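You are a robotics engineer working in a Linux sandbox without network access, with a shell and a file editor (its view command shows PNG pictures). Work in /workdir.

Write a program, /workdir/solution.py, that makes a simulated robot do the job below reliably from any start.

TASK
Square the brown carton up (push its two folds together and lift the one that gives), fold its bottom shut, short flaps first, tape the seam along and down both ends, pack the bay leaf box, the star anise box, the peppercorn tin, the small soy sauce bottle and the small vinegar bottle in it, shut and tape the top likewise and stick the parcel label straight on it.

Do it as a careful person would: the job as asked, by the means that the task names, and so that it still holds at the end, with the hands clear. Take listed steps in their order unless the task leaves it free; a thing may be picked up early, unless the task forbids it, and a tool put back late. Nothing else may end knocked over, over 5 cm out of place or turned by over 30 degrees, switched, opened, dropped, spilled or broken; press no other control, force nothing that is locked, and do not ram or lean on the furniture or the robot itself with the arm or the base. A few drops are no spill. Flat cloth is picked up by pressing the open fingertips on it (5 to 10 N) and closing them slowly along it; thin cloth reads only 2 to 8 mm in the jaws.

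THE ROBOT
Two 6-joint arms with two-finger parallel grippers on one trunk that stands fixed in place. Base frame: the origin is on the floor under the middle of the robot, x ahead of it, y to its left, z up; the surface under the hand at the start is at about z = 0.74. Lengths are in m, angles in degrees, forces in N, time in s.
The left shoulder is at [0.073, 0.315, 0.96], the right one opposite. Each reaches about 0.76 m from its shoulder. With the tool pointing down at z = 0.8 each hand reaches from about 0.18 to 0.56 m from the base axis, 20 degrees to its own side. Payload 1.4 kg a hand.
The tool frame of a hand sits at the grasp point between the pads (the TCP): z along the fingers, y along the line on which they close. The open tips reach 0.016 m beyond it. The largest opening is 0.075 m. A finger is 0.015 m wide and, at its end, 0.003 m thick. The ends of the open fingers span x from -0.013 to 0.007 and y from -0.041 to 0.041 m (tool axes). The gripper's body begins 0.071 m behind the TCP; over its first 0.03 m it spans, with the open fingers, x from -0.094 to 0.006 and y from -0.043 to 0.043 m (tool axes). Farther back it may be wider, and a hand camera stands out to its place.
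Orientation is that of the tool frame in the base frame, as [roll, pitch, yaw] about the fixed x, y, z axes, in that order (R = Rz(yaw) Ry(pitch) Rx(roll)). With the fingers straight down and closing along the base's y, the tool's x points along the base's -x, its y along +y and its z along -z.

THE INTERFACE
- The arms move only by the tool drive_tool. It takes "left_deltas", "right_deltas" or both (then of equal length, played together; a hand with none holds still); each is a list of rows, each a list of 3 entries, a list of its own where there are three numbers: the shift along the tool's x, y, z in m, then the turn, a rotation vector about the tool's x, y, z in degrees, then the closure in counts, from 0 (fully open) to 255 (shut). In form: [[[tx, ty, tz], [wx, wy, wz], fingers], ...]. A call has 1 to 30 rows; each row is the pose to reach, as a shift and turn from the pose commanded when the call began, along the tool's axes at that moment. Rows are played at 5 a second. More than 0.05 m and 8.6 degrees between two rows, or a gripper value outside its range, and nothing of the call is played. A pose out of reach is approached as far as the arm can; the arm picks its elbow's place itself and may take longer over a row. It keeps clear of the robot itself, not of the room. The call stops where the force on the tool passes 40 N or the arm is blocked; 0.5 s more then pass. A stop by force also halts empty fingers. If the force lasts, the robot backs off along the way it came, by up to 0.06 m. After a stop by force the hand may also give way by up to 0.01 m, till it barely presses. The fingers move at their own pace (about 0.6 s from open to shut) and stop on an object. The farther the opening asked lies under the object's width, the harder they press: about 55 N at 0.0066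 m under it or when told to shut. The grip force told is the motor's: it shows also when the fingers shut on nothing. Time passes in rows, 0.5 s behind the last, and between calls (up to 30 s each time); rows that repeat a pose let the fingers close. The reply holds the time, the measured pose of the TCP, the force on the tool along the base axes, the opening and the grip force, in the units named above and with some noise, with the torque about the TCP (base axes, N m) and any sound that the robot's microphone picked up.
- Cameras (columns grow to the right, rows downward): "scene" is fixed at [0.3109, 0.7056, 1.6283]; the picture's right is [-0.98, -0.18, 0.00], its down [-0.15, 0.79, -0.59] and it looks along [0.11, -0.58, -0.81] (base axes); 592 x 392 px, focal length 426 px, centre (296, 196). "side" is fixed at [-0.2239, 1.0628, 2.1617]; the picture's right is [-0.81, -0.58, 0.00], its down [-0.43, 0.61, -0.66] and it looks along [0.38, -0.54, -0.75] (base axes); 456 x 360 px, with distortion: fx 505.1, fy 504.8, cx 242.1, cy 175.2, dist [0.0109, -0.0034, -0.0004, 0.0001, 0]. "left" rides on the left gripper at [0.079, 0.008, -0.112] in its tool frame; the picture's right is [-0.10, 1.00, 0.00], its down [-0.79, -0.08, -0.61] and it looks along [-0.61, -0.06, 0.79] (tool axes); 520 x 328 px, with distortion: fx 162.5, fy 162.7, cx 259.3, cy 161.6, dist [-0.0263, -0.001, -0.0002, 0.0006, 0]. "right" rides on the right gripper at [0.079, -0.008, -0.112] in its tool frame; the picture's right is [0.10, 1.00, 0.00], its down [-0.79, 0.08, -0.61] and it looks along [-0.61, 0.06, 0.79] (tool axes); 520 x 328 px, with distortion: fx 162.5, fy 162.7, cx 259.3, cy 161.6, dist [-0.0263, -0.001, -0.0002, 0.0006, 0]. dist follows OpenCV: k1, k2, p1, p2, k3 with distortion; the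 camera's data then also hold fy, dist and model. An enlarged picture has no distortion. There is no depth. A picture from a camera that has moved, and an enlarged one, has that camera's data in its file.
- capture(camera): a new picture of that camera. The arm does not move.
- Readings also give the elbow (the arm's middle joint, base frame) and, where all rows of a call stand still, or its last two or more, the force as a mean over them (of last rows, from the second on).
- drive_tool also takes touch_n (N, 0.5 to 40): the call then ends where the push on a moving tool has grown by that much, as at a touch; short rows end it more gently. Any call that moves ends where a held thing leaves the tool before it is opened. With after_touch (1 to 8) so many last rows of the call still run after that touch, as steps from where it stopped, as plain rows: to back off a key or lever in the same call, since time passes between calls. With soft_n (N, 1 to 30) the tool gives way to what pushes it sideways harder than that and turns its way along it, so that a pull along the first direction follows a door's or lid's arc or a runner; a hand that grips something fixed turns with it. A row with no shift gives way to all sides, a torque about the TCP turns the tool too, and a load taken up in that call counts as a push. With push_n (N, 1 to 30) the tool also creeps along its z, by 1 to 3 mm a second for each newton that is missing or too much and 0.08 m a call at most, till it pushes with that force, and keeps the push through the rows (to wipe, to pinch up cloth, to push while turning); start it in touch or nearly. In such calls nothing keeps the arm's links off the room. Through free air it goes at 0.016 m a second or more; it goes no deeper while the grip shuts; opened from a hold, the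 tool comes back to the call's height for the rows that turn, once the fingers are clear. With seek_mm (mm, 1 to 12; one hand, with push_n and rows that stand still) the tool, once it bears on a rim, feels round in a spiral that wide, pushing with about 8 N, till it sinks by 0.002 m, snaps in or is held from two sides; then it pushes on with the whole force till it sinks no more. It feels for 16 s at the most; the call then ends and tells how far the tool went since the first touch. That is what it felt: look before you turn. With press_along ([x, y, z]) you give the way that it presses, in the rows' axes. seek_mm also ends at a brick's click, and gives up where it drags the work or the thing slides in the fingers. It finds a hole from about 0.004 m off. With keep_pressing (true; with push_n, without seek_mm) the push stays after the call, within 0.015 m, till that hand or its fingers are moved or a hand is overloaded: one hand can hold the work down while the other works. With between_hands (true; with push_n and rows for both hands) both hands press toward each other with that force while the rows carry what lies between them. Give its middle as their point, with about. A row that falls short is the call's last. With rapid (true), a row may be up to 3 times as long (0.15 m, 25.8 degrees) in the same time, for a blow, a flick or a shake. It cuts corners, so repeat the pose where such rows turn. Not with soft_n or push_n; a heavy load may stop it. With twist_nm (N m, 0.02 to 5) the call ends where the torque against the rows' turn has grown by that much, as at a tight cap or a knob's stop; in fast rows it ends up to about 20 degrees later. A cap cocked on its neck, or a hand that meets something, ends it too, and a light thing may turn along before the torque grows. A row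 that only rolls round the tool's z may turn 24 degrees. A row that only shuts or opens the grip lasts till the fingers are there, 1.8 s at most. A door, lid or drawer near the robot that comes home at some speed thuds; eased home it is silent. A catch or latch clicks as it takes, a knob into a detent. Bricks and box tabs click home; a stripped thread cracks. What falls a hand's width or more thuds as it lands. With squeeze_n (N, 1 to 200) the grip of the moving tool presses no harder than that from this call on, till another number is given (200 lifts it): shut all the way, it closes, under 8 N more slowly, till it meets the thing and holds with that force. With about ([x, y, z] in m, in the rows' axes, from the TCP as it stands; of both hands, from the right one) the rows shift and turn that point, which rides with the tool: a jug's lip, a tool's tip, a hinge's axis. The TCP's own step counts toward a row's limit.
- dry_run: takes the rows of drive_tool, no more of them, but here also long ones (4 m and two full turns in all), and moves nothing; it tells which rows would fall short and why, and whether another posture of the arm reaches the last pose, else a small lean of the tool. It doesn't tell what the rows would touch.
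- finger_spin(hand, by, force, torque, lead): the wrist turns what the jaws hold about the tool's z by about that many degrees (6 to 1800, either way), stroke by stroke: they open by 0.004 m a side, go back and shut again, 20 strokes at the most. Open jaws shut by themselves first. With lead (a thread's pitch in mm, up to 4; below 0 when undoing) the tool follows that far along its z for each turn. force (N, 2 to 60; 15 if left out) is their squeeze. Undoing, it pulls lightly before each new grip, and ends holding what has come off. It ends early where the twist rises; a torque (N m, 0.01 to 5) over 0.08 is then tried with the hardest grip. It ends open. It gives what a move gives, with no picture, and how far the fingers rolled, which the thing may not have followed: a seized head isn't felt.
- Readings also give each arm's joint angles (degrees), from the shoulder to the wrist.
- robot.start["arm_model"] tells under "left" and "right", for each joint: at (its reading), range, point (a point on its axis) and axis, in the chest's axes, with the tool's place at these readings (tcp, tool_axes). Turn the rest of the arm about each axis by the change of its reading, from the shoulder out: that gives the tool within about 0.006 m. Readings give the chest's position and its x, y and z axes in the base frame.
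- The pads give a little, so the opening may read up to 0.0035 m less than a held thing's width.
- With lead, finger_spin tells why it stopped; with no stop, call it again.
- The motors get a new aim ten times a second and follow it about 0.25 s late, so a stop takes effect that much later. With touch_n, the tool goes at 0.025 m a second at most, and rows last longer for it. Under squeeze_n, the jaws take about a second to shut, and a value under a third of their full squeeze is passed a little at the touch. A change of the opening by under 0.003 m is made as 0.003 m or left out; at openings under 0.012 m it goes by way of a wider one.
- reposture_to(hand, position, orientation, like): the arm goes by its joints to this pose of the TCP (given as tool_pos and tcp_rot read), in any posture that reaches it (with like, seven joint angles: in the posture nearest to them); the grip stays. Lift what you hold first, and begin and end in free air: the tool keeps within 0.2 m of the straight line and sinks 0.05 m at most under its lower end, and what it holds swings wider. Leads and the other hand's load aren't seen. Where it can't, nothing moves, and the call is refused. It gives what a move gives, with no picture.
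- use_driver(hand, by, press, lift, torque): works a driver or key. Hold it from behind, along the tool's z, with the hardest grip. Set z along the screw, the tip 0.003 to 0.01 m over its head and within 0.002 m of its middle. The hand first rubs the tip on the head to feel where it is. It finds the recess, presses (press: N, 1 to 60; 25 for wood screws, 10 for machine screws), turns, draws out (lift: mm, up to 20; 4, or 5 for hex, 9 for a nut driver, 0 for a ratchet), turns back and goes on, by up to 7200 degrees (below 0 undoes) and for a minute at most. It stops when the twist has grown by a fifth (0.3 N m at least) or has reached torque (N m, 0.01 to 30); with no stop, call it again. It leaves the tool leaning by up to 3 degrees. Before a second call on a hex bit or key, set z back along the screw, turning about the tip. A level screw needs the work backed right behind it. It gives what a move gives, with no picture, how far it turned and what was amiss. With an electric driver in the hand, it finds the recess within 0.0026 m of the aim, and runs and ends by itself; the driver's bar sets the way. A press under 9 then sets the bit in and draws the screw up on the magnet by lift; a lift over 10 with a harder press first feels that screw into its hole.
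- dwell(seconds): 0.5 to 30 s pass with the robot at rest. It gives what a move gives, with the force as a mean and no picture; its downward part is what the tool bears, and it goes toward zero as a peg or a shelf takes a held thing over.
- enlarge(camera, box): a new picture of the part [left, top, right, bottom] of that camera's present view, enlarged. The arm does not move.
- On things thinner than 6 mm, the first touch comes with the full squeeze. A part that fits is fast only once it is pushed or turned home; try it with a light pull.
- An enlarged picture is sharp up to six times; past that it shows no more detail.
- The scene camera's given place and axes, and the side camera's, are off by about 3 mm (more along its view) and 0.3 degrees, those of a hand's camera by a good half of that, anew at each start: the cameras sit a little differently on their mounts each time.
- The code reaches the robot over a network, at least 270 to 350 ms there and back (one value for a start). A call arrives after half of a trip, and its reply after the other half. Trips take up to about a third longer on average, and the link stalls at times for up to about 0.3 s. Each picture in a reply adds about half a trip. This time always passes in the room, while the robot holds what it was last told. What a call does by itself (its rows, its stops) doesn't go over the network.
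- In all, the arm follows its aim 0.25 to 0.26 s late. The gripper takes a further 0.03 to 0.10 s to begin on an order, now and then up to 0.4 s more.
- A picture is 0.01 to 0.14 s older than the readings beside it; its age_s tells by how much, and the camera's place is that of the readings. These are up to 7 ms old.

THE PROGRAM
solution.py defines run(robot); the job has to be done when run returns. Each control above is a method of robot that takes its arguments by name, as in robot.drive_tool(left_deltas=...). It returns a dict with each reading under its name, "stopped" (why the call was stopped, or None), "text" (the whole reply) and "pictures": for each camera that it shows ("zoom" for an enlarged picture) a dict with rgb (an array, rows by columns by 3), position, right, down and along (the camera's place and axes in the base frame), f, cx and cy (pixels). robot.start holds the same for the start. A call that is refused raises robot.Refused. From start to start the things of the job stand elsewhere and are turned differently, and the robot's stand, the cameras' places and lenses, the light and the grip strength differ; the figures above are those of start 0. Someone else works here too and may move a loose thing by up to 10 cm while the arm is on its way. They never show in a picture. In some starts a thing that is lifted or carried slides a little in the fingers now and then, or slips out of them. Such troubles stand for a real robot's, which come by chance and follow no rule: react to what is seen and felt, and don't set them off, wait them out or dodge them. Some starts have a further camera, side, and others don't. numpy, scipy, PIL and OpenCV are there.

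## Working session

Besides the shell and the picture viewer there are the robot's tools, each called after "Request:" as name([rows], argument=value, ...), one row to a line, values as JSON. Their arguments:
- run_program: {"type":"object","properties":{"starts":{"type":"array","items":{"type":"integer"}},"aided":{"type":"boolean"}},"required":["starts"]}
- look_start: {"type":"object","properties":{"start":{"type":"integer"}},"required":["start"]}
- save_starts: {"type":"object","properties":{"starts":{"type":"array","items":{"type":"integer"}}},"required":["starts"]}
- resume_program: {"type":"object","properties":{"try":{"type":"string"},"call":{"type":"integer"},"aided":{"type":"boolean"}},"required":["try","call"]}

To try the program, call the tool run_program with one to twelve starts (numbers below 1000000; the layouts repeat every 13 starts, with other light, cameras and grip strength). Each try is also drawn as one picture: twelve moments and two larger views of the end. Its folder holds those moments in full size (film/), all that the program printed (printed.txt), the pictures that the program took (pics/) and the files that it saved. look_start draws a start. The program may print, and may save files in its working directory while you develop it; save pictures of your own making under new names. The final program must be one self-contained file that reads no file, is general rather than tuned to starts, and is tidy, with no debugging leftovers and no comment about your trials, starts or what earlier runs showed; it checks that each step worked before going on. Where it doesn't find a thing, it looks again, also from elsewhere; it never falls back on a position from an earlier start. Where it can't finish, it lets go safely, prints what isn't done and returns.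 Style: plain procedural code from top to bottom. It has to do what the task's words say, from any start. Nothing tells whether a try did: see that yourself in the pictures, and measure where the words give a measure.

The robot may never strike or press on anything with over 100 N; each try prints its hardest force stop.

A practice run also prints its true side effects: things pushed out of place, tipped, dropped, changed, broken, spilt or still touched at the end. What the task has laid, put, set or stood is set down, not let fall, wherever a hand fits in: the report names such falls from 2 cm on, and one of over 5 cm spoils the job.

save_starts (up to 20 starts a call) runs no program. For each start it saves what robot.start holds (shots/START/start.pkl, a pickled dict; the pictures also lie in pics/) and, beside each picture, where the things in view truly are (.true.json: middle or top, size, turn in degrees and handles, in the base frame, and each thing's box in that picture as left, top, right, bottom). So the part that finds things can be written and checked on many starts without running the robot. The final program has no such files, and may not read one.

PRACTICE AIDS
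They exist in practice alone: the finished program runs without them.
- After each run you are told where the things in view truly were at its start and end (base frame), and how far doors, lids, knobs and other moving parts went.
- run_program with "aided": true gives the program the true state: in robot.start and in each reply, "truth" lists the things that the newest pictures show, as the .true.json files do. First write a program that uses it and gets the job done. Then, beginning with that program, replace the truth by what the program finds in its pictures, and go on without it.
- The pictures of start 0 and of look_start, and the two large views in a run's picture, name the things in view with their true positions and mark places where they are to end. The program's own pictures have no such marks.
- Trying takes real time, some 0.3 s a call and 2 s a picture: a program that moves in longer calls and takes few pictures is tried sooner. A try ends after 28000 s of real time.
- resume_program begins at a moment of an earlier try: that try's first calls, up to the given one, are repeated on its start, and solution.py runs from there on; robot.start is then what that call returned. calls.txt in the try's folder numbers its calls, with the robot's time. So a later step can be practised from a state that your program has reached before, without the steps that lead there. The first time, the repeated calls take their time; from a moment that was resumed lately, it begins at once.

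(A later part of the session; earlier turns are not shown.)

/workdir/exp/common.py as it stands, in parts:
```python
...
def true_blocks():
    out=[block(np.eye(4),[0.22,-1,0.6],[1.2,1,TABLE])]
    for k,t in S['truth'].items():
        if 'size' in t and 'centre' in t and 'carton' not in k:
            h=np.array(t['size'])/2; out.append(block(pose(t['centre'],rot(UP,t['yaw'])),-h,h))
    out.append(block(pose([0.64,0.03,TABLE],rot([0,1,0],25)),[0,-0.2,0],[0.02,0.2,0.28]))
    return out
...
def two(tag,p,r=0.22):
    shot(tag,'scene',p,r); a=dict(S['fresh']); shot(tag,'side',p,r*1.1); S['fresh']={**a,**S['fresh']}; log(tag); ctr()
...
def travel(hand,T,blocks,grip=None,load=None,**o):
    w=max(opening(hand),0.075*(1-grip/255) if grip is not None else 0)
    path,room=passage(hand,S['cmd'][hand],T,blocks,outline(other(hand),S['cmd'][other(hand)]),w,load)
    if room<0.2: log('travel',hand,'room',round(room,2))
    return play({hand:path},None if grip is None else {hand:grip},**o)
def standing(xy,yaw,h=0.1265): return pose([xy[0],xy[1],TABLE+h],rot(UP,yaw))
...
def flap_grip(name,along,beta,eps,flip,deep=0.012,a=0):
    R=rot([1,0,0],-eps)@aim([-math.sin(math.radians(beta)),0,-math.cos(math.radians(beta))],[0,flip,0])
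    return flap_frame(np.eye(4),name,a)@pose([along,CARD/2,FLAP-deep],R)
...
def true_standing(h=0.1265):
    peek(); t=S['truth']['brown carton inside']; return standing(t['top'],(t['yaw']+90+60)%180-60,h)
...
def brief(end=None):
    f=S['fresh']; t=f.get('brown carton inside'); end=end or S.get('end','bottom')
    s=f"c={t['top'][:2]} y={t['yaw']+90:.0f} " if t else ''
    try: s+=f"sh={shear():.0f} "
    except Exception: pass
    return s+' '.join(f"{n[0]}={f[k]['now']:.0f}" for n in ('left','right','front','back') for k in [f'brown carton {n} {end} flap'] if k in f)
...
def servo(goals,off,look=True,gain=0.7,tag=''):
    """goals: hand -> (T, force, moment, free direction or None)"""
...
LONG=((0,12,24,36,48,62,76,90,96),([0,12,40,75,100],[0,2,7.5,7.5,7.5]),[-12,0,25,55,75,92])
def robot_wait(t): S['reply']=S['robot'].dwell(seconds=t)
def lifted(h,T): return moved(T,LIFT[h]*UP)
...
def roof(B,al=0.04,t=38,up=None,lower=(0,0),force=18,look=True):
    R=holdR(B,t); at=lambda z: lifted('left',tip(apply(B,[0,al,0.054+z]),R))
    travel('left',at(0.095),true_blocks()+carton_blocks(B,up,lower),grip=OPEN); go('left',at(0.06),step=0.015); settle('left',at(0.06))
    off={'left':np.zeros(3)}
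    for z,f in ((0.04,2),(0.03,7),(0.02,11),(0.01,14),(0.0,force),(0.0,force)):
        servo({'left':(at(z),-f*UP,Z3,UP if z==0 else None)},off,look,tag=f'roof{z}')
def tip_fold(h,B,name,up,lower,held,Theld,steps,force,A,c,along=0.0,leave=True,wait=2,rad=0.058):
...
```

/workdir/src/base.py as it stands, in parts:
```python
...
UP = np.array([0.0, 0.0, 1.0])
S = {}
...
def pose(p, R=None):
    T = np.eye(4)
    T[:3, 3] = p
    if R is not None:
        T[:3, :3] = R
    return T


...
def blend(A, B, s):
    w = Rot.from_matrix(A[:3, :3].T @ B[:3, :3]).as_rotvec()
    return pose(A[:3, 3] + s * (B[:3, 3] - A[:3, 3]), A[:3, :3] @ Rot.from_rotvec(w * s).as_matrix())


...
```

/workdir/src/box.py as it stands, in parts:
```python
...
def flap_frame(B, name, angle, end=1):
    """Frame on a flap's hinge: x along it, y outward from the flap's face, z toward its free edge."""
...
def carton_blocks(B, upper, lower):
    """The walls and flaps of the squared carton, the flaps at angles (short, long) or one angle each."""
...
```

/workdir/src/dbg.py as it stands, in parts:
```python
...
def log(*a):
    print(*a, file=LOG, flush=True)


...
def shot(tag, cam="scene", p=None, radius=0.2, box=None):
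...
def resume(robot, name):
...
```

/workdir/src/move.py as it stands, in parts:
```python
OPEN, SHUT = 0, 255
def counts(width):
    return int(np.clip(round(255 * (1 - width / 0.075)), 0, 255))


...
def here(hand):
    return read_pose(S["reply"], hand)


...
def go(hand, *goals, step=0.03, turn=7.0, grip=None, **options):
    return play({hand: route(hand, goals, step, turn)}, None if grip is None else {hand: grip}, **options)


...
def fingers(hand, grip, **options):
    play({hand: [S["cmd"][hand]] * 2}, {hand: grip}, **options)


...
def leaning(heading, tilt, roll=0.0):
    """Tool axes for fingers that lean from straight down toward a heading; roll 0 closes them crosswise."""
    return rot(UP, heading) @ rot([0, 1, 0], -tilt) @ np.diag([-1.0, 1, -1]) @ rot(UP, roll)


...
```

```bash
cd /workdir && cat exp/common.py exp/f10.py; cat mk.sh last.sh
```

```text
TABLE=0.74
def tool(z, xdir):
    z=unit(z); x=unit(np.asarray(xdir,float)-z*np.dot(xdir,z))
    return np.column_stack([x,np.cross(z,x),z])
def tip(p,R,off=(-0.003,0,0.016)):
    return pose(np.asarray(p,float)-R@np.array(off),R)
def pushc(hand,T,f=(0,0,0)):
    return loaded(hand,T,[(T[:3,3],-np.asarray(f,float))])
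def tips(tag,*hands):
    r=S['reply']
    log(f"[{tag}] t={r['time_s']}", *[f"{h} tip={apply(here(h),[-0.003,0,0.016])} lag={np.round((here(h)[:3,3]-S['cmd'][h][:3,3])*1000)} F={r[h+'_contact_force']} w={r[h+'_grip_width']}" for h in hands], [l for l in r['text'].split('\n') if not l.startswith(('left','right','chest','time'))] or '')
def ctr():
    out=[]
    for n,t in S['fresh'].items():
        if n=='brown carton': out.insert(0,f"c={t['centre']} yaw={t['yaw']} tilt={t['tilt']} z={t['foot_top_z']}")
        elif 'now' in t: out.append(''.join(w[0] for w in n.split()[2:]).replace('f','F',1 if 'front' in n else 0)+f"={t['now']:.0f}")
        elif 'carton' in n and 'inside' not in n: out.append(str(t))
    log('   truth', ' '.join(out))
def flat_frame():
    t=S['truth']['brown carton']
    return pose([t['centre'][0],t['centre'][1],TABLE],rot(UP,t['yaw']+90))
def true_blocks():
    out=[block(np.eye(4),[0.22,-1,0.6],[1.2,1,TABLE])]
    for k,t in S['truth'].items():
        if 'size' in t and 'centre' in t and 'carton' not in k:
            h=np.array(t['size'])/2; out.append(block(pose(t['centre'],rot(UP,t['yaw'])),-h,h))
    out.append(block(pose([0.64,0.03,TABLE],rot([0,1,0],25)),[0,-0.2,0],[0.02,0.2,0.28]))
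    return out
def pinchR(s,psi,eps,roll=0,Rc=np.eye(3)):
    e=np.array([math.cos(math.radians(eps)),0,-math.sin(math.radians(eps))])
    z=math.cos(math.radians(psi))*np.array([0,-s,0])+math.sin(math.radians(psi))*e
    return Rc@tool(z,e)@rot(UP,roll)
SIDES=(('left',1),('right',-1))
def both(goals,step=0.025,turn=7,**o):
    rs={h:route(h,g,step,turn) for h,g in goals.items()}
    return play(rs,**o)
def two(tag,p,r=0.22):
    shot(tag,'scene',p,r); a=dict(S['fresh']); shot(tag,'side',p,r*1.1); S['fresh']={**a,**S['fresh']}; log(tag); ctr()
def one(tag,cam,p,r=0.22):
    shot(tag,cam,p,r); log(tag); ctr()
def tipz(h): return apply(here(h),[-0.003,0,0.016])[2]-TABLE
def peek(cam='scene'):
    note_truth(S['robot'].capture(camera=cam))
def shear():
    f=S['fresh']
    for n in ('left','right'):
        if f'brown carton {n} wall' in f: return f[f'brown carton {n} wall']['now']
    return 180-f['brown carton back wall']['now']
def square_up(hold=120,goal=0.45):
    robot=S['robot']; U=-0.02
    C=flat_frame(); Rc=C[:3,:3]; S['C']=C
    RL=Rc@tool([0.3,-0.9,-1],[-1,0,0]); RR=Rc@tool([0.3,0.65,-1],[-1,0,0])
    def L(v,w): return tip(apply(C,[U,v,w]),RL)
    def R(v,w): return tip(apply(C,[U,v,w]),RR)
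    play({'left':route('left',[L(0.13,0.15),L(0.13,0.03)],0.025),'right':route('right',[R(-0.25,0.15),R(-0.27,0.03)],0.025)},{'left':SHUT,'right':SHUT})
    play({'left':route('left',[L(0.13,-0.006)],0.008),'right':route('right',[R(-0.275,-0.006)],0.008)}); tips('down','left','right')
    zl,zr=tipz('left'),tipz('right'); d=C[:3,1]; h=0.008
    play({'left':route('left',[L(0.125,zl+0.002),L(0.104,zl)],0.005),'right':route('right',[R(-0.275,zr+h+0.003),R(-0.266,zr+h+0.003)],0.005)})
    for k in range(3):
        go('right',moved(S['cmd']['right'],0.006*d+UP*(zr+h-tipz('right'))))
    log('h',tipz('right')-zr); tips('touch','left','right')
    sh=np.array([max(0,goal-C[0,3]),0,0])
    if sh[0]>0.005:
        play({h:route(h,[moved(S['cmd'][h],sh)],0.005) for h in HANDS})
        go('right',moved(S['cmd']['right'],UP*(zr+h-tipz('right')))); log('h',tipz('right')-zr)
    TL,TR=here('left'),here('right')
    play({'left':route('left',[pushc('left',TL,-6*d-2*UP)],0.005),'right':route('right',[pushc('right',TR,7*d)],0.005)})
    for f in (13,18,24):
        play({'right':route('right',[pushc('right',moved(TR,0.035*UP+0.002*d),f*d-0.05*f*UP)],0.008),'left':route('left',[pushc('left',TL,-0.85*f*d-2*UP)],0.008)})
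        peek(); th=shear(); log('f',f,th)
        if th>5: break
    def arc(a): return pose(TR[:3,3]+0.15*(1-math.cos(math.radians(a)))*d+(0.15*math.sin(math.radians(a))-0.005-0.012*min(a,90)/90)*UP,rot(Rc[:,0],min(a,70)*0.3)@TR[:3,:3])
    A=np.arange(17.5,124,2.5)
    path=[pushc('right',arc(a),max(3,8-a*0.05)*(d*math.cos(math.radians(min(a,40)*0.6))-UP*math.sin(math.radians(min(a,40)*0.6)))) for a in A]
    lpath=[pushc('left',tip(apply(TL,[-0.003,0,0.016]),rot(Rc[:,0],-np.clip(a-60,0,12))@TL[:3,:3]),-4*d-3*UP) for a in A]
    play({'right':path,'left':lpath}); tips('over','left','right'); peek(); ctr()
    for k in range(0,hold,30): robot.dwell(seconds=30)
    play({'right':[arc(a) for a in np.arange(115,35,-5)]}); peek(); ctr()
def other(h): return 'left' if h=='right' else 'right'
def opening(h): return 0.075*(1-S['grip'][h]/255)
def travel(hand,T,blocks,grip=None,load=None,**o):
    w=max(opening(hand),0.075*(1-grip/255) if grip is not None else 0)
    path,room=passage(hand,S['cmd'][hand],T,blocks,outline(other(hand),S['cmd'][other(hand)]),w,load)
    if room<0.2: log('travel',hand,'room',round(room,2))
    return play({hand:path},None if grip is None else {hand:grip},**o)
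def standing(xy,yaw,h=0.1265): return pose([xy[0],xy[1],TABLE+h],rot(UP,yaw))
def tipnow(h): return apply(here(h),TIP)
def along_plan(A,poses,a):
    k=int(np.clip(np.searchsorted(A,a)-1,0,len(A)-2))
    return blend(poses[k],poses[k+1],(a-A[k])/(A[k+1]-A[k]))
LIFT={'left':0.009,'right':0.002}
def press(B,jobs,off,Rs,look=True):
    """jobs: hand -> (flap, angle, along, radius, force in flap frame, hold); off: hand -> extra shift in the flap frame"""
    goals={}; want={}
    for h,(name,a,al,rad,f,hold) in jobs.items():
        Fr=flap_frame(B,name,a)[:3,:3]
        want[h]=on_flap(B,name,a,al,rad)+LIFT[h]*UP
        goals[h]=[moved(pushc(h,tip(want[h],Rs[h]),Fr@np.array(f,float)),Fr@off[h])]
    both(goals,step=0.008)
    s=''
    for h,(name,a,al,rad,f,hold) in jobs.items():
        e=flap_frame(B,name,a)[:3,:3].T@(tipnow(h)-want[h])
        s+=f" {h[0]}{a} o={np.round(off[h]*1000)} e={np.round(e*1000)}"
        off[h]=np.clip(off[h]-e*([0.4,0,0.7] if hold else [0.4,0.8,0.5]),[-0.01,-0.035,-0.02],[0.01,0.02,0.02])
    if look: peek(); s+=' '+brief()
    log(s.replace('.','').replace('  ',' ') if 0 else ' '.join(s.replace('. ',' ').replace('.]',']').split()))
def lying(C): return C@pose([0,0,0.0785],rot([0,1,0],-90))
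def flap_grip(name,along,beta,eps,flip,deep=0.012,a=0):
    R=rot([1,0,0],-eps)@aim([-math.sin(math.radians(beta)),0,-math.cos(math.radians(beta))],[0,flip,0])
    return flap_frame(np.eye(4),name,a)@pose([along,CARD/2,FLAP-deep],R)
def stand_path(c0,yaw0,c1,yaw1,n=30,lift=0.012,h0=0.0785,h1=0.1265):
    out=[]
    for i in range(n+1):
        s=i/n; a=90*s; sy=s*s*(3-2*s)
        h=h1*math.sin(math.radians(a))+h0*math.cos(math.radians(a))+lift*min(1,4*s)
        xy=np.array(c0[:2])+(np.array(c1[:2])-c0[:2])*s
        out.append(pose([*xy,TABLE+h],rot(UP,yaw0+(yaw1-yaw0)*sy)@rot([0,1,0],a-90)))
    return out
def true_standing(h=0.1265):
    peek(); t=S['truth']['brown carton inside']; return standing(t['top'],(t['yaw']+90+60)%180-60,h)
def fold_plan(B,lower,names,A,extra=(),rad=0.058):
    room=true_blocks(); paths={}
    for h,s in SIDES:
        name=names[h]; short=name in HANDS; o=other(h); out=flap_frame(B,name,0)[:3,1]
        wall=block(standing(B[:2,3],0,B[2,3]-TABLE),[-0.3,-s*0.1,0.2],[0.3,s*0.0,0.5])
        stops=[(on_flap(B,name,max(a,0),0,rad,0.003+(0.035 if a<0 else 0))+LIFT[h]*UP,room+carton_blocks(B,(max(a,0),0) if short else (90,max(a,0)),lower)+[wall],outline(o,paths[o][i]) if o in paths else None) for i,a in enumerate(A)]
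        paths[h],sc=plan(h,stops,lambda i,R:3*np.maximum(R[:,:,2]@out+0.35,0)**2,2.0); log(h,name,'score',round(sc,2),inverse(h,paths[h][0])[0].round(),inverse(h,paths[h][-1])[0].round(),paths[h][0][:3,2].round(2),paths[h][-1][:3,2].round(2))
    return paths
def fold_short(B,lower,look=True):
    A=[-12,0,20,45,70,90,110,125,140]; names={h:h for h in HANDS}
    P=fold_plan(B,lower,names,A); bl=true_blocks()+carton_blocks(B,(0,0),lower)
    for h in ('right','left'): travel(h,P[h][0],bl,grip=SHUT)
    o={h:np.zeros(3) for h in HANDS}
    for a in (0,10,20,30,42,54,66,78,92,106,120,134,138):
        f=np.interp(a,[0,10,40,75,100,140],[0,4.5,5.5,5.5,4.5,3.5])
        press(B,{h:(h,a,0,0.058,(0,-f,0),0) for h in HANDS},o,{h:along_plan(A,P[h],a)[:3,:3] for h in HANDS},look)
    robot=S['robot']; robot.dwell(seconds=5)
    both({h:P[h][:2:-1]+[moved(P[h][3],[0,0,0.04])] for h in HANDS},step=0.015)
def fold_long(B,lower,look=True):
    A=[-12,0,20,45,70,90]; names=dict(left='far',right='near')
    P=fold_plan(B,lower,names,A); bl=true_blocks()+carton_blocks(B,(88,0),lower)
    R=lambda h,a: along_plan(A,P[h],a)[:3,:3]
    Rs=lambda l,r: dict(left=R('left',l),right=R('right',r))
    travel('right',tip(on_flap(B,'near',0,0,0.03,0.04),R('right',0)),bl); travel('left',P['left'][0],bl)
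    o={h:np.zeros(3) for h in HANDS}; Z=(0,0,0); cs=lambda a: math.cos(math.radians(a))
    press(B,dict(left=('far',0,0,0.058,Z,0),right=('near',0,0,0.025,Z,0)),o,Rs(0,0),look)
    for a in (10,20,30,42,54,66,78,90): press(B,dict(left=('far',a,0,0.058,(0,-6,0),0),right=('near',0,0,0.025,(0,-5*cs(a),0),1)),o,Rs(a,0),look)
    o={h:np.zeros(3) for h in HANDS}
    go('right',tip(on_flap(B,'near',0,0,0.03,0.02),R('right',0)),tip(on_flap(B,'near',0,0,0.06,0.02),R('right',0)),step=0.015)
    press(B,dict(left=('far',90,0,0.058,(0,-11,0),1),right=('near',0,0,0.058,Z,0)),o,Rs(90,0),look)
    for a in (10,20,30,42,54,66,78,90,92): press(B,dict(left=('far',90,0,0.058,(0,-11,4*cs(a)),1),right=('near',a,0,0.058,(0,-6,0),0)),o,Rs(90,a),look)
    S['robot'].dwell(seconds=5)
    play({h:[tip(on_flap(B,n,a,0,0.06,0.01)+LIFT[h]*UP,R(h,90)) for a in range(88,20,-6)] for h,n in names.items()})
def brief(end=None):
    f=S['fresh']; t=f.get('brown carton inside'); end=end or S.get('end','bottom')
    s=f"c={t['top'][:2]} y={t['yaw']+90:.0f} " if t else ''
    try: s+=f"sh={shear():.0f} "
    except Exception: pass
    return s+' '.join(f"{n[0]}={f[k]['now']:.0f}" for n in ('left','right','front','back') for k in [f'brown carton {n} {end} flap'] if k in f)
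def heading2(B): return math.degrees(math.atan2(B[1,0],B[0,0]))
def wrench(hand,T,f=(0,0,0),m=(0,0,0)):
    q=inverse(hand,T)[0]; F,p,a=forward(hand,q)
    tau=np.cross(a,T[:3,3]-p)@np.asarray(f,float)+a@np.asarray(m,float)
    return forward(hand,q+np.degrees(tau/STIFF))[0]

def servo(goals,off,look=True,gain=0.7,tag=''):
    """goals: hand -> (T, force, moment, free direction or None)"""
    both({h:[moved(wrench(h,T,f,m),off[h])] for h,(T,f,m,free) in goals.items()},step=0.008)
    s=tag
    for h,(T,f,m,free) in goals.items():
        e=tipnow(h)-apply(T,TIP); s+=f" {h[0]} o={np.round(off[h]*1000)} e={np.round(e*1000)}"
        if free is not None: e=e-free*(e@free)
        off[h]=np.clip(off[h]-gain*e,-0.03,0.03)
    if look: peek(); s+=' '+brief()
    log(' '.join(s.replace('. ',' ').replace('.]',']').split()))
def tip_plan(h,B,name,A,upper,lower,balls,rad=0.058,along=0,opening=0.0):
    room=true_blocks(); out=flap_frame(B,name,0)[:3,1]
    stops=[(on_flap(B,name,max(a,0),along,rad,0.003+(0.035 if a<0 else 0))+LIFT[h]*UP,room+carton_blocks(B,{**upper,name:max(a,0)},lower),balls) for a in A]
    P,sc=plan(h,stops,lambda i,R:3*np.maximum(R[:,:,2]@out+0.35,0)**2,2.0,opening)
    log(h,name,'score',round(sc,2),inverse(h,P[0])[0].round(),inverse(h,P[-1])[0].round())
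    return P
def brace_plan(h,B,name,upper,lower,balls,rad=-0.012):
    room=true_blocks()+carton_blocks(B,upper,lower); F=flap_frame(B,name,0); out=F[:3,1]
    stops=[(on_flap(B,name,0,0,rad,o)+LIFT[h]*UP,room,balls) for o in (0.04,0.003)]
    P,sc=plan(h,stops,lambda i,R:3*np.maximum(R[:,:,2]@out+0.5,0)**2,3.0)
    log(h,'brace',name,'score',round(sc,2),inverse(h,P[1])[0].round(),P[1][:3,2].round(2))
    return P
def push_at(h,B,name,a,R,f,rad=0.058,along=0):
    return tip(on_flap(B,name,a,along,rad)+LIFT[h]*UP,R),-f*flap_frame(B,name,a)[:3,1],(0,0,0),None
def pad_plan(h,B,name,A,upper,lower,balls,rad=0.058,along=0,w=0.04,room=None):
    room=true_blocks() if room is None else room; out=flap_frame(B,name,0)[:3,1]
    k=3*list(FLAPS).index(name)
    def around(a):
        bl=carton_blocks(B,upper,lower); F=flap_frame(B,name,max(a,0))
        return room+bl[:k]+bl[k+2:]+[block(F,[-0.1,-0.02,0.004],[0.1,-0.01,0.07])]
    stops=[(on_flap(B,name,max(a,0),along,rad,0.001+(0.018 if a<0 else 0))+LIFT[h]*UP,around(a),balls) for a in A]
    point=lambda R: TIP+np.outer(np.sign(R[:,:,1]@out),[0,w/2,0])
    def wish(i,R):
        square=1-np.abs(R[:,:,1]@out)
        return (6 if A[i]<50 else 1.5)*square**2+3*np.maximum(R[:,:,2]@out+0.1,0)
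    P,sc=plan(h,stops,wish,2.0,w,point,lambda R: np.abs(R[:,:,1]@out)>0.55)
    return P,sc
def pinch_score(h,B,name,along,beta,flip,a,upper,lower,balls=None,room=(),w=0.004):
    T=B@flap_grip(name,along,beta,0,flip,0.015,a)
    bl=carton_blocks(B,{**upper,name:a},lower); del bl[3*list(FLAPS).index(name)+1]
    return T,ease(h,T[None,:3,3],T[None,:3,:3],bl+list(room),balls,w)[0]

Z3=(0,0,0)
def pad_fold(h,B,name,up,lower,held,Theld,steps,force,A,c,w=0.04,along=0.0):
    """h pushes a flap with a pad while the other hand holds the far flap at Theld"""
    P,sc=pad_plan(h,B,name,A,up,lower,outline(held,Theld),w=w,along=along); log(h,name,'score',round(sc,2),P[1][:3,2].round(2),P[1][:3,1].round(2))
    out=flap_frame(B,name,0)[:3,1]; sgn=np.sign(P[1][:3,1]@out)
    travel(h,moved(P[0],0.04*UP),true_blocks()+carton_blocks(B,up,lower),grip=counts(w)); go(h,P[0],step=0.012)
    off={h:np.zeros(3),held:S['cmd'][held][:3,3]-Theld[:3,3]}
    for a in steps:
        R=along_plan(A,P,a)[:3,:3]; T=moved(tip(on_flap(B,name,a,along,0.058,0.001)+LIFT[h]*UP,R),-sgn*R[:,1]*w/2)
        f=-np.interp(a,*force)*flap_frame(B,name,a)[:3,1]; flat=f*[1,1,0]
        servo({h:(T,f,Z3,None),held:(Theld,-2*UP-flat,Z3,UP)},off,tag=f'{name[0]}{a}')
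        if a in (45,steps[-1]): shot(f'{name}{a}','scene',c,0.22)
    S['robot'].dwell(seconds=2)
    back=[T for T,a in zip(P,A) if 20<a<steps[-1]][::-1]
    both({h:back[:2 if steps[-1]>100 else 9]+[moved(back[1],0.06*UP)],held:[Theld]},step=0.015); peek(); log(brief())
SHORT=((0,12,24,36,48,62,76,90,105,120,134,146,150),([0,12,40,75,100,140],[0,1.5,6.5,6.5,5,5.5]),[-12,0,25,55,75,95,120,145])
LEVEL=((0,12,24,36,48,62,76,90,98),([0,12,40,75,100,140],[0,1.5,6.5,6.5,5,5.5]),[-12,0,25,55,75,98])
LONG=((0,12,24,36,48,62,76,90,96),([0,12,40,75,100],[0,2,7.5,7.5,7.5]),[-12,0,25,55,75,92])
def robot_wait(t): S['reply']=S['robot'].dwell(seconds=t)
def lifted(h,T): return moved(T,LIFT[h]*UP)
def pad_plan(h,B,name,A,upper,lower,balls,rad,along=0,w=0.04,room=None):
    room=true_blocks() if room is None else room; out=flap_frame(B,name,0)[:3,1]; k=3*list(FLAPS).index(name); bl=carton_blocks(B,upper,lower)
    around=lambda a: room+bl[:k]+bl[k+2:]+[block(flap_frame(B,name,max(a,0)),[-0.1,-0.02,0.004],[0.1,-0.012,0.07])]
    stops=[(on_flap(B,name,max(a,0),along,rad(a),0.001+(0.018 if a<0 else 0))+LIFT[h]*UP,around(a),balls) for a in A]
    point=lambda R: TIP+np.outer(np.sign(R[:,:,1]@out),[0,w/2,0])
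    def wish(i,R):
        square=1-np.abs(R[:,:,1]@out); lean=-R[:,:,2]@out
        return (6 if A[i]<50 else 0)*square**2+3*np.maximum(0.1-lean,0)+(6*np.maximum(lean-0.3,0) if A[i]>110 else 0)
    return plan(h,stops,wish,1.0,w,point,lambda R: R[:,:,1]@out*np.sign(rot(UP,heading(h,B[:3,3]))[:,1]@out)>-0.05 if name in HANDS else np.abs(R[:,:,1]@out)>0.55,0.035)
def pad_fold(h,B,name,up,lower,held,Theld,steps,force,A,c,w=0.04,along=0.0,pinched=False,leave=True,wait=2):
    """h pushes a flap with a pad while the other hand holds at Theld"""
    rad=lambda a: np.interp(a,[90,140],[0.053,0.043])
    P,sc=pad_plan(h,B,name,A,up,lower,outline(held,Theld),rad,w=w,along=along); log(h,name,'score',round(sc,2),P[1][:3,2].round(2),P[1][:3,1].round(2),P[-1][:3,2].round(2),P[-1][:3,1].round(2))
    out=flap_frame(B,name,0)[:3,1]; sgn=np.sign(P[1][:3,1]@out)
    if pinched: fingers(h,counts(w)); go(h,P[0],step=0.012)
    else: travel(h,moved(P[0],0.045*UP),true_blocks()+carton_blocks(B,up,lower),grip=counts(w)); go(h,P[0],step=0.012)
    off={h:np.zeros(3),held:S['cmd'][held][:3,3]-Theld[:3,3]}
    for a in steps:
        R=along_plan(A,P,min(a,A[-1]))[:3,:3]; T=moved(tip(on_flap(B,name,a,along,rad(a),0.001)+LIFT[h]*UP,R),-sgn*R[:,1]*w/2)
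        f=-np.interp(a,*force)*flap_frame(B,name,a)[:3,1]; flat=f*[1,1,0]
        servo({h:(T,f,Z3,None),held:(Theld,-2*UP-flat,Z3,UP)},off,tag=f'{name[0]}{a}')
        if a==76 and max(t['now'] for n,t in S['fresh'].items() if 'flap' in n and {'near':'front','far':'back'}.get(name,name) in n or 'now' in t and 0) <25: raise SystemExit
    shot(f'{name}{a}','side' if 'side' in S['fixed'] else 'scene',c,0.22)
    if leave:
        S['robot'].dwell(seconds=wait)
        back=[T for T,a in zip(P,A) if 50<a<steps[-1]][::-1]
        both({h:back+[moved(back[-1],0.07*UP)],held:[Theld]},step=0.015); peek(); log(brief())
def pinch(h,B,G,bl,squeeze=30):
    T=lifted(h,B@G); travel(h,T@pose([0,0,-0.055]),bl,grip=counts(0.045)); go(h,T,step=0.012); settle(h,T); fingers(h,SHUT,squeeze_n=squeeze); log(h,'pinch',width(h)); return T
def holdR(B,t=38): return B[:3,:3]@aim([0,-math.sin(math.radians(t)),-math.cos(math.radians(t))],[1,0,0])
def roof(B,al=0.04,t=38,up=None,lower=(0,0),force=18,look=True):
    R=holdR(B,t); at=lambda z: lifted('left',tip(apply(B,[0,al,0.054+z]),R))
    travel('left',at(0.095),true_blocks()+carton_blocks(B,up,lower),grip=OPEN); go('left',at(0.06),step=0.015); settle('left',at(0.06))
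    off={'left':np.zeros(3)}
    for z,f in ((0.04,2),(0.03,7),(0.02,11),(0.01,14),(0.0,force),(0.0,force)):
        servo({'left':(at(z),-f*UP,Z3,UP if z==0 else None)},off,look,tag=f'roof{z}')
def tip_fold(h,B,name,up,lower,held,Theld,steps,force,A,c,along=0.0,leave=True,wait=2,rad=0.058):
    P=tip_plan(h,B,name,A,up,lower,outline(held,Theld),rad,along)
    travel(h,P[0],true_blocks()+carton_blocks(B,up,lower),grip=SHUT)
    off={h:np.zeros(3),held:S['cmd'][held][:3,3]-Theld[:3,3]}
    for a in steps:
        job=push_at(h,B,name,a,along_plan(A,P,min(a,A[-1]))[:3,:3],np.interp(a,*force),rad,along)
        servo({h:job,held:(Theld,-2*UP-job[1]*[1,1,0],Z3,UP)},off,tag=f'{name[0]}{a}')
        if a==76 and max(t['now'] for n,t in S['fresh'].items() if 'flap' in n and {'near':'front','far':'back'}.get(name,name) in n or 'now' in t and 0) <25: raise SystemExit
    shot(f'{name}{a}','scene',c,0.22)
    if leave:
        S['robot'].dwell(seconds=wait)
        back=[T for T,a in zip(P,A) if 20<a<steps[-1]][::-1]
        both({h:back+[moved(back[-1],0.03*UP)],held:[Theld]},step=0.015); peek(); log(brief())

def run(robot):
    resume(robot,'049_start13'); lower=(0,0)
    B=standing((0.41,0.0),8); c=B[:3,3]+[0,0,0.05]; peek(); log(brief()); up=dict(left=0,right=0,far=0,near=0)
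    bl=lambda: true_blocks()+carton_blocks(B,up,lower)
    pad_fold('left',B,'left',up,lower,'right',here('right'),*SHORT,c,pinched=True,along=-0.028,wait=20); up['left']=88
    B=true_standing(); F=lambda a: flap_grip('far',-0.045,-45,0,1,0.015,a); T=pinch('left',B,F(0),bl(),55)
    pad_fold('right',B,'right',up,lower,'left',here('left'),*LEVEL,c,pinched=True,along=0.028,leave=False); up['right']=88
    off={'left':np.zeros(3)}
    for a in (12,24,36,45): servo({'left':(lifted('left',B@F(a)),-3*UP,flap_frame(B,'far',a)[:3,0]*0.25,UP)},off,tag=f'far{a}')
    shot('far45','side',c,0.22); go('right',moved(S['cmd']['right'],[0,-0.02,0.09]),step=0.015); up['far']=45
    B=true_standing(); log(brief()); pad_fold('right',B,'near',up,lower,'left',here('left'),*LONG,c,along=-0.04); up['near']=50
    travel('right',pose([0.33,-0.3,0.98],leaning(0,10)),bl(),grip=OPEN)
    B=true_standing(); B1=standing((0.43,-0.03),22); off={'left':np.zeros(3)}
    for s,a in ((0.5,55),(1,63),(1,70),(1,55),(1,42)):
        Bs=blend(B,B1,s); servo({'left':(lifted('left',Bs@F(a)),-4*UP,flap_frame(Bs,'far',a)[:3,0]*(0.3 if a!=42 else 0.1),UP)},off,tag=f'far{a}')
        if a==70: shot('far70','side',c,0.22); robot_wait(10)
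    fingers('left',counts(0.025)); go('left',S['cmd']['left']@pose([0,0,-0.055]),step=0.015); shot('far','side',c,0.22); log(brief()); up['far']=40
    B=true_standing(); roof(B,up=up); two('roof',c)
#!/bin/bash
cd /workdir; cat src/base.py src/kin.py src/move.py src/dbg.py src/body.py src/box.py src/gun0.py exp/common.py "$@" > solution.py; python3 -m py_compile solution.py
#!/bin/bash
d=$(ls -d /workdir/runs/* | sort -V | tail -1); echo $d; cat $d/log.txt; rm -f /workdir/tmp/m?.jpg; cp $d/m*.jpg /workdir/tmp/ 2>/dev/null; tail -n 5 $d/printed.txt | cut -c1-300; date +%T
```

View /workdir/start0/pics/000_scene.png

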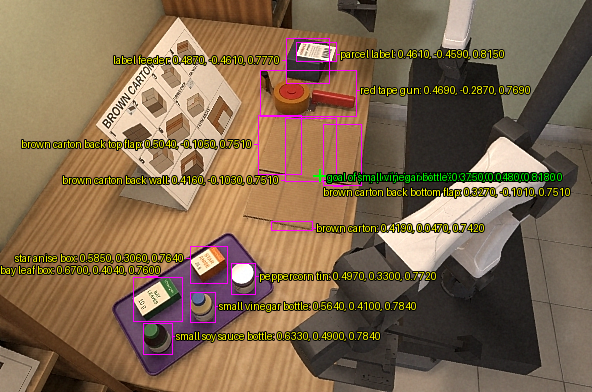

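```bash
cd /workdir && ls runs | tr '\n' ' '; ls tmp | tr '\n' ' '; ls shots/0 shots/0/pics; python3 -c "
import json
d=json.load(open('shots/0/pics/000_scene.true.json'))
for t in (d if isinstance(d,list) else d.get('things',d)): print(t)
"
```

```text
002_start0 003_start0 004_start0 005_start0 006_start0 007_start0 008_start0 009_start0 010_start0 011_start0 012_start0 013_start0 014_start0 015_start0 016_start0 017_start0 018_start0 019_start0 020_start0 021_start0 022_start0 023_start0 024_start0 025_start0 026_start0 027_start0 028_start0 029_start0 030_start13 030_start26 031_start0 032_start13 033_start13 034_start13 035_start13 036_start13 037_start13 038_start13 039_start13 040_start13 041_start13 042_start13 043_start13 044_start13 045_start13 046_start13 047_start13 048_start13 049_start13 050_start13 051_start13 052_start13 a.jpg a.png a.py all.png all.txt b.png lay.py lib.py q.py t1.py t2.py t3.py t4.py t5.py t6.py t7.py shots/0:
pics
start.pkl

shots/0/pics:
000_left.json
000_left.png
000_left.true.json
000_right.json
000_right.png
000_right.true.json
000_scene.json
000_scene.png
000_scene.true.json
000_side.json
000_side.png
000_side.true.json
{'name': 'brown carton', 'centre': [0.419, 0.047, 0.742], 'size': [0.22, 0.101, 0.004], 'yaw': -91.0, 'tilt': 0, 'foot_top_z': [0.74, 0.743], 'box': [271, 221, 312, 230]}
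{'name': 'bay leaf box', 'centre': [0.67, 0.404, 0.76], 'size': [0.048, 0.085, 0.032], 'yaw': 139.0, 'tilt': 0, 'foot_top_z': [0.744, 0.776], 'box': [133, 277, 182, 321]}
{'name': 'brown carton inside', 'top': [0.375, 0.048, 0.818], 'size': [0.208, 0.138], 'yaw': -91.0}
{'name': 'star anise box', 'centre': [0.585, 0.306, 0.764], 'size': [0.045, 0.065, 0.04], 'yaw': 139.0, 'tilt': 0, 'foot_top_z': [0.744, 0.784], 'box': [190, 246, 227, 283]}
{'name': 'peppercorn tin', 'centre': [0.497, 0.33, 0.772], 'size': [0.05, 0.05, 0.056], 'yaw': 139.0, 'tilt': 0, 'foot_top_z': [0.744, 0.8], 'box': [231, 263, 255, 294]}
{'name': 'small soy sauce bottle', 'centre': [0.633, 0.49, 0.784], 'size': [0.044, 0.044, 0.081], 'yaw': 139.0, 'tilt': 0, 'foot_top_z': [0.744, 0.825], 'box': [143, 323, 172, 354]}
{'name': 'small vinegar bottle', 'centre': [0.564, 0.41, 0.784], 'size': [0.044, 0.044, 0.081], 'yaw': 139.0, 'tilt': 0, 'foot_top_z': [0.744, 0.825], 'box': [190, 292, 215, 322]}
{'name': 'parcel label', 'centre': [0.461, -0.459, 0.815], 'size': [0.076, 0.114, 0.0], 'yaw': -94.0, 'tilt': 0, 'foot_top_z': [0.814, 0.816], 'box': [296, 42, 336, 61]}
{'name': 'label feeder', 'centre': [0.487, -0.461, 0.777], 'size': [0.12, 0.118, 0.075], 'yaw': -94.0, 'tilt': 0, 'foot_top_z': [0.74, 0.815], 'box': [286, 38, 329, 83]}
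{'name': 'red tape gun', 'centre': [0.469, -0.287, 0.769], 'size': [0.307, 0.125, 0.058], 'yaw': -4.0, 'tilt': 0, 'foot_top_z': [0.74, 0.798], 'handles': [[0.375, -0.298, 0.769]], 'box': [260, 70, 356, 116]}
{'name': 'brown carton right bottom flap', 'centre': [0.33, -0.136, 0.744], 'handles': [[0.301, -0.111, 0.744]], 'moves': 'turns', 'axis': [0.03, 1.0, -0.03], 'pivot': [0.368, -0.137, 0.744], 'now': -0.0, 'shut_open': [90.0, 0.0]}
{'name': 'brown carton back bottom flap', 'centre': [0.327, -0.101, 0.751], 'handles': [[0.296, -0.135, 0.751]], 'moves': 'turns', 'axis': [-0.03, -1.0, 0.0], 'pivot': [0.365, -0.102, 0.751], 'now': 0.0, 'shut_open': [90.0, 0.0], 'box': [323, 124, 361, 185]}
{'name': 'brown carton back wall', 'centre': [0.416, -0.103, 0.751], 'moves': 'turns', 'axis': [-1.0, 0.03, 0.0], 'pivot': [0.413, -0.213, 0.749], 'now': 178.0, 'shut_open': [90.0, 0.0], 'box': [285, 118, 336, 181]}
{'name': 'brown carton back top flap', 'centre': [0.504, -0.105, 0.751], 'handles': [[0.534, -0.106, 0.751]], 'moves': 'turns', 'axis': [0.03, 1.0, 0.0], 'pivot': [0.466, -0.104, 0.751], 'now': 0.0, 'shut_open': [90.0, 0.0], 'box': [258, 115, 301, 174]}
```

```bash
cd /workdir && cat > exp/f11.py <<'EOF'

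def run(robot):
    resume(robot,'050_start13'); lower=(0,0)
    B=true_standing(); c=B[:3,3]+[0,0,0.05]; log(brief()); up=dict(left=90,right=88,far=45,near=0)
    bl=lambda: true_blocks()+carton_blocks(B,up,lower)
    F=lambda a: flap_grip('far',-0.045,-45,0,1,0.015,a)
    tip_fold('right',B,'near',up,lower,'left',here('left'),*LONG,c,along=0.0); up['near']=50
    travel('right',pose([0.33,-0.3,0.98],leaning(0,10)),bl(),grip=OPEN)
    B=true_standing(); B1=standing((0.43,-0.03),22); off={'left':np.zeros(3)}
    for s,a in ((0.5,55),(1,63),(1,70),(1,55),(1,42)):
        Bs=blend(B,B1,s); servo({'left':(lifted('left',Bs@F(a)),-4*UP,flap_frame(Bs,'far',a)[:3,0]*(0.3 if a!=42 else 0.1),UP)},off,tag=f'far{a}')
        if a==70: shot('far70','side',c,0.22); robot_wait(10)
    fingers('left',counts(0.025)); go('left',S['cmd']['left']@pose([0,0,-0.055]),step=0.015); shot('far','side',c,0.22); log(brief()); up['far']=40
    B=true_standing(); roof(B,up=up); two('roof',c)
EOF
./mk.sh exp/f11.py && sed -n 126,132p runs/050_start13/calls.txt | cut -c1-150
```

```text
126 321.4 s capture
127 321.9 s enlarge
128 324.3 s drive_tool
129 324.6 s capture
130 332.2 s drive_tool
131 333.5 s drive_tool
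132 335.1 s drive_tool
```

Request:
resume_program(try="050_start13", call=129, aided=true)

```text
start 13: the program ran to its end; ended at 347 s after 16 calls; force stops 0; side effects: padala carton is still touched; padala carton back bottom is still touched; padala carton front bottom is still touched; picture: runs/053_start13/film.png
truly, at the start (base frame, m): brown carton middle [0.419, 0.047, 0.742], turned -91.0 degrees; bay leaf box middle [0.67, 0.404, 0.76], turned 139.0 degrees; brown carton inside top [0.375, 0.048, 0.818], turned -91.0 degrees; star anise box middle [0.585, 0.306, 0.764], turned 139.0 degrees; peppercorn tin middle [0.497, 0.33, 0.772], turned 139.0 degrees; small soy sauce bottle middle [0.633, 0.49, 0.784], turned 139.0 degrees; small vinegar bottle middle [0.564, 0.411, 0.784], turned 139.0 degrees; parcel label middle [0.461, -0.459, 0.815], turned -94.0 degrees; brown carton back bottom flap middle [0.327, -0.1, 0.751], turned to 0.0 degrees (shut 90.0, open 0.0); brown carton front bottom flap middle [0.331, 0.049, 0.742], turned to 0.0 degrees (shut 90.0, open 0.0); brown carton left bottom flap middle [0.335, 0.084, 0.748], turned to 0.0 degrees (shut 90.0, open 0.0); brown carton back wall middle [0.416, -0.103, 0.751], turned to 178.0 degrees (shut 90.0, open 0.0); brown carton left wall middle [0.42, 0.082, 0.748], turned to 2.0 degrees (shut 90.0, open 0.0); brown carton back top flap middle [0.504, -0.105, 0.751], turned to 0.0 degrees (shut 90.0, open 0.0); brown carton front top flap middle [0.508, 0.045, 0.742], turned to 0.0 degrees (shut 90.0, open 0.0); brown carton left top flap middle [0.505, 0.08, 0.748], turned to 0.0 degrees (shut 90.0, open 0.0)
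truly, at the end (base frame, m): brown carton middle [0.373, 0.006, 0.863], turned -61.0 degrees; bay leaf box middle [0.67, 0.404, 0.76], turned 139.0 degrees; brown carton inside top [0.439, 0.042, 0.911], turned -61.0 degrees; star anise box middle [0.585, 0.306, 0.764], turned 139.0 degrees; peppercorn tin middle [0.497, 0.33, 0.772], turned 139.0 degrees; small soy sauce bottle middle [0.633, 0.49, 0.784], turned 139.0 degrees; small vinegar bottle middle [0.564, 0.411, 0.784], turned 139.0 degrees; parcel label middle [0.461, -0.459, 0.815], turned -94.0 degrees; brown carton front bottom flap middle [0.373, 0.005, 0.952], turned to 4.0 degrees (shut 90.0, open 0.0); brown carton back bottom flap middle [0.483, 0.059, 0.944], turned to 48.4 degrees (shut 90.0, open 0.0); brown carton left bottom flap middle [0.403, 0.103, 0.91], turned to 93.9 degrees (shut 90.0, open 0.0); brown carton left wall middle [0.388, 0.138, 0.867], turned to 87.4 degrees (shut 90.0, open 0.0); brown carton back wall middle [0.51, 0.075, 0.869], turned to 92.6 degrees (shut 90.0, open 0.0); brown carton right bottom flap middle [0.477, -0.025, 0.913], turned to 88.7 degrees (shut 90.0, open 0.0); brown carton front top flap middle [0.363, 0.001, 0.777], turned to -22.3 degrees (shut 90.0, open 0.0); brown carton right wall middle [0.496, -0.057, 0.865], turned to 87.4 degrees (shut 90.0, open 0.0)
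truly, parts that move: brown carton back bottom flap turns from 90 (shut) to 0 (open) degrees: 0 at the start, -1.9 to 48.4 on the way, 48.4 at the end; brown carton front bottom flap turns from 90 (shut) to 0 (open) degrees: 0 at the start, 0 to 8.2 on the way, 4 at the end; brown carton left bottom flap turns from 90 (shut) to 0 (open) degrees: 0 at the start, 0 to 154.4 on the way, 93.9 at the end; brown carton back wall turns from 90 (shut) to 0 (open) degrees: 178 at the start, 91.7 to 178 on the way, 92.6 at the end; brown carton left wall turns from 90 (shut) to 0 (open) degrees: 2 at the start, 2 to 88.3 on the way, 87.4 at the end; brown carton back top flap turns from 90 (shut) to 0 (open) degrees: 0 at the start, 0 to 1.5 on the way, 1.5 at the end; brown carton front top flap turns from 90 (shut) to 0 (open) degrees: 0 at the start, -22.3 to 0.5 on the way, -22.3 at the end; brown carton left top flap turns from 90 (shut) to 0 (open) degrees: 0 at the start, 0 to 1.2 on the way, 1.2 at the end
```

```bash
cd /workdir && ./last.sh
```

```text
/workdir/runs/053_start13
resumed at 324.6 state of 324.3
c=[0.406, 0.012] y=13 sh=88 l=94 r=88 f=1 b=43
right near score 0.91 [ 56. -22. 143.   2. 111.  59.] [ 43.   3. 136. -19. 100.  52.]
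n0 r o=[0 0 0] e=[-3 -2 -3] l o=[-14 -0 -21] e=[-2 -1 -3] c=[0.406, 0.011] y=13 sh=88 l=94 r=89 f=1 b=47
n12 r o=[2 1 2] e=[-6 0 -5] l o=[-12 1 -21] e=[-2 -1 -3] c=[0.407, 0.011] y=13 sh=88 l=94 r=89 f=6 b=47
n24 r o=[6 1 6] e=[-12 -2 -17] l o=[-11 1 -21] e=[ 0 2 -3] c=[0.411, 0.014] y=14 sh=88 l=94 r=89 f=8 b=48
n36 r o=[14 3 18] e=[-15 -13 -28] l o=[-11 -0 -21] e=[ 2 7 -3] c=[0.416, 0.018] y=17 sh=88 l=94 r=89 f=6 b=48
n48 r o=[25 12 30] e=[-17 -18 -34] l o=[-12 -5 -21] e=[ 5 11 -4] c=[0.421, 0.022] y=19 sh=88 l=94 r=89 f=4 b=48
n62 r o=[30 25 30] e=[-12 -14 -27] l o=[-16 -12 -21] e=[11 21 -3] c=[0.432, 0.033] y=25 sh=87 l=94 r=89 f=4 b=48
n76 r o=[30 30 30] e=[ -9 -11 -19] l o=[-24 -27 -21] e=[14 29 -5] c=[0.439, 0.042] y=29 sh=87 l=94 r=89 f=4 b=48
16:17:30
```

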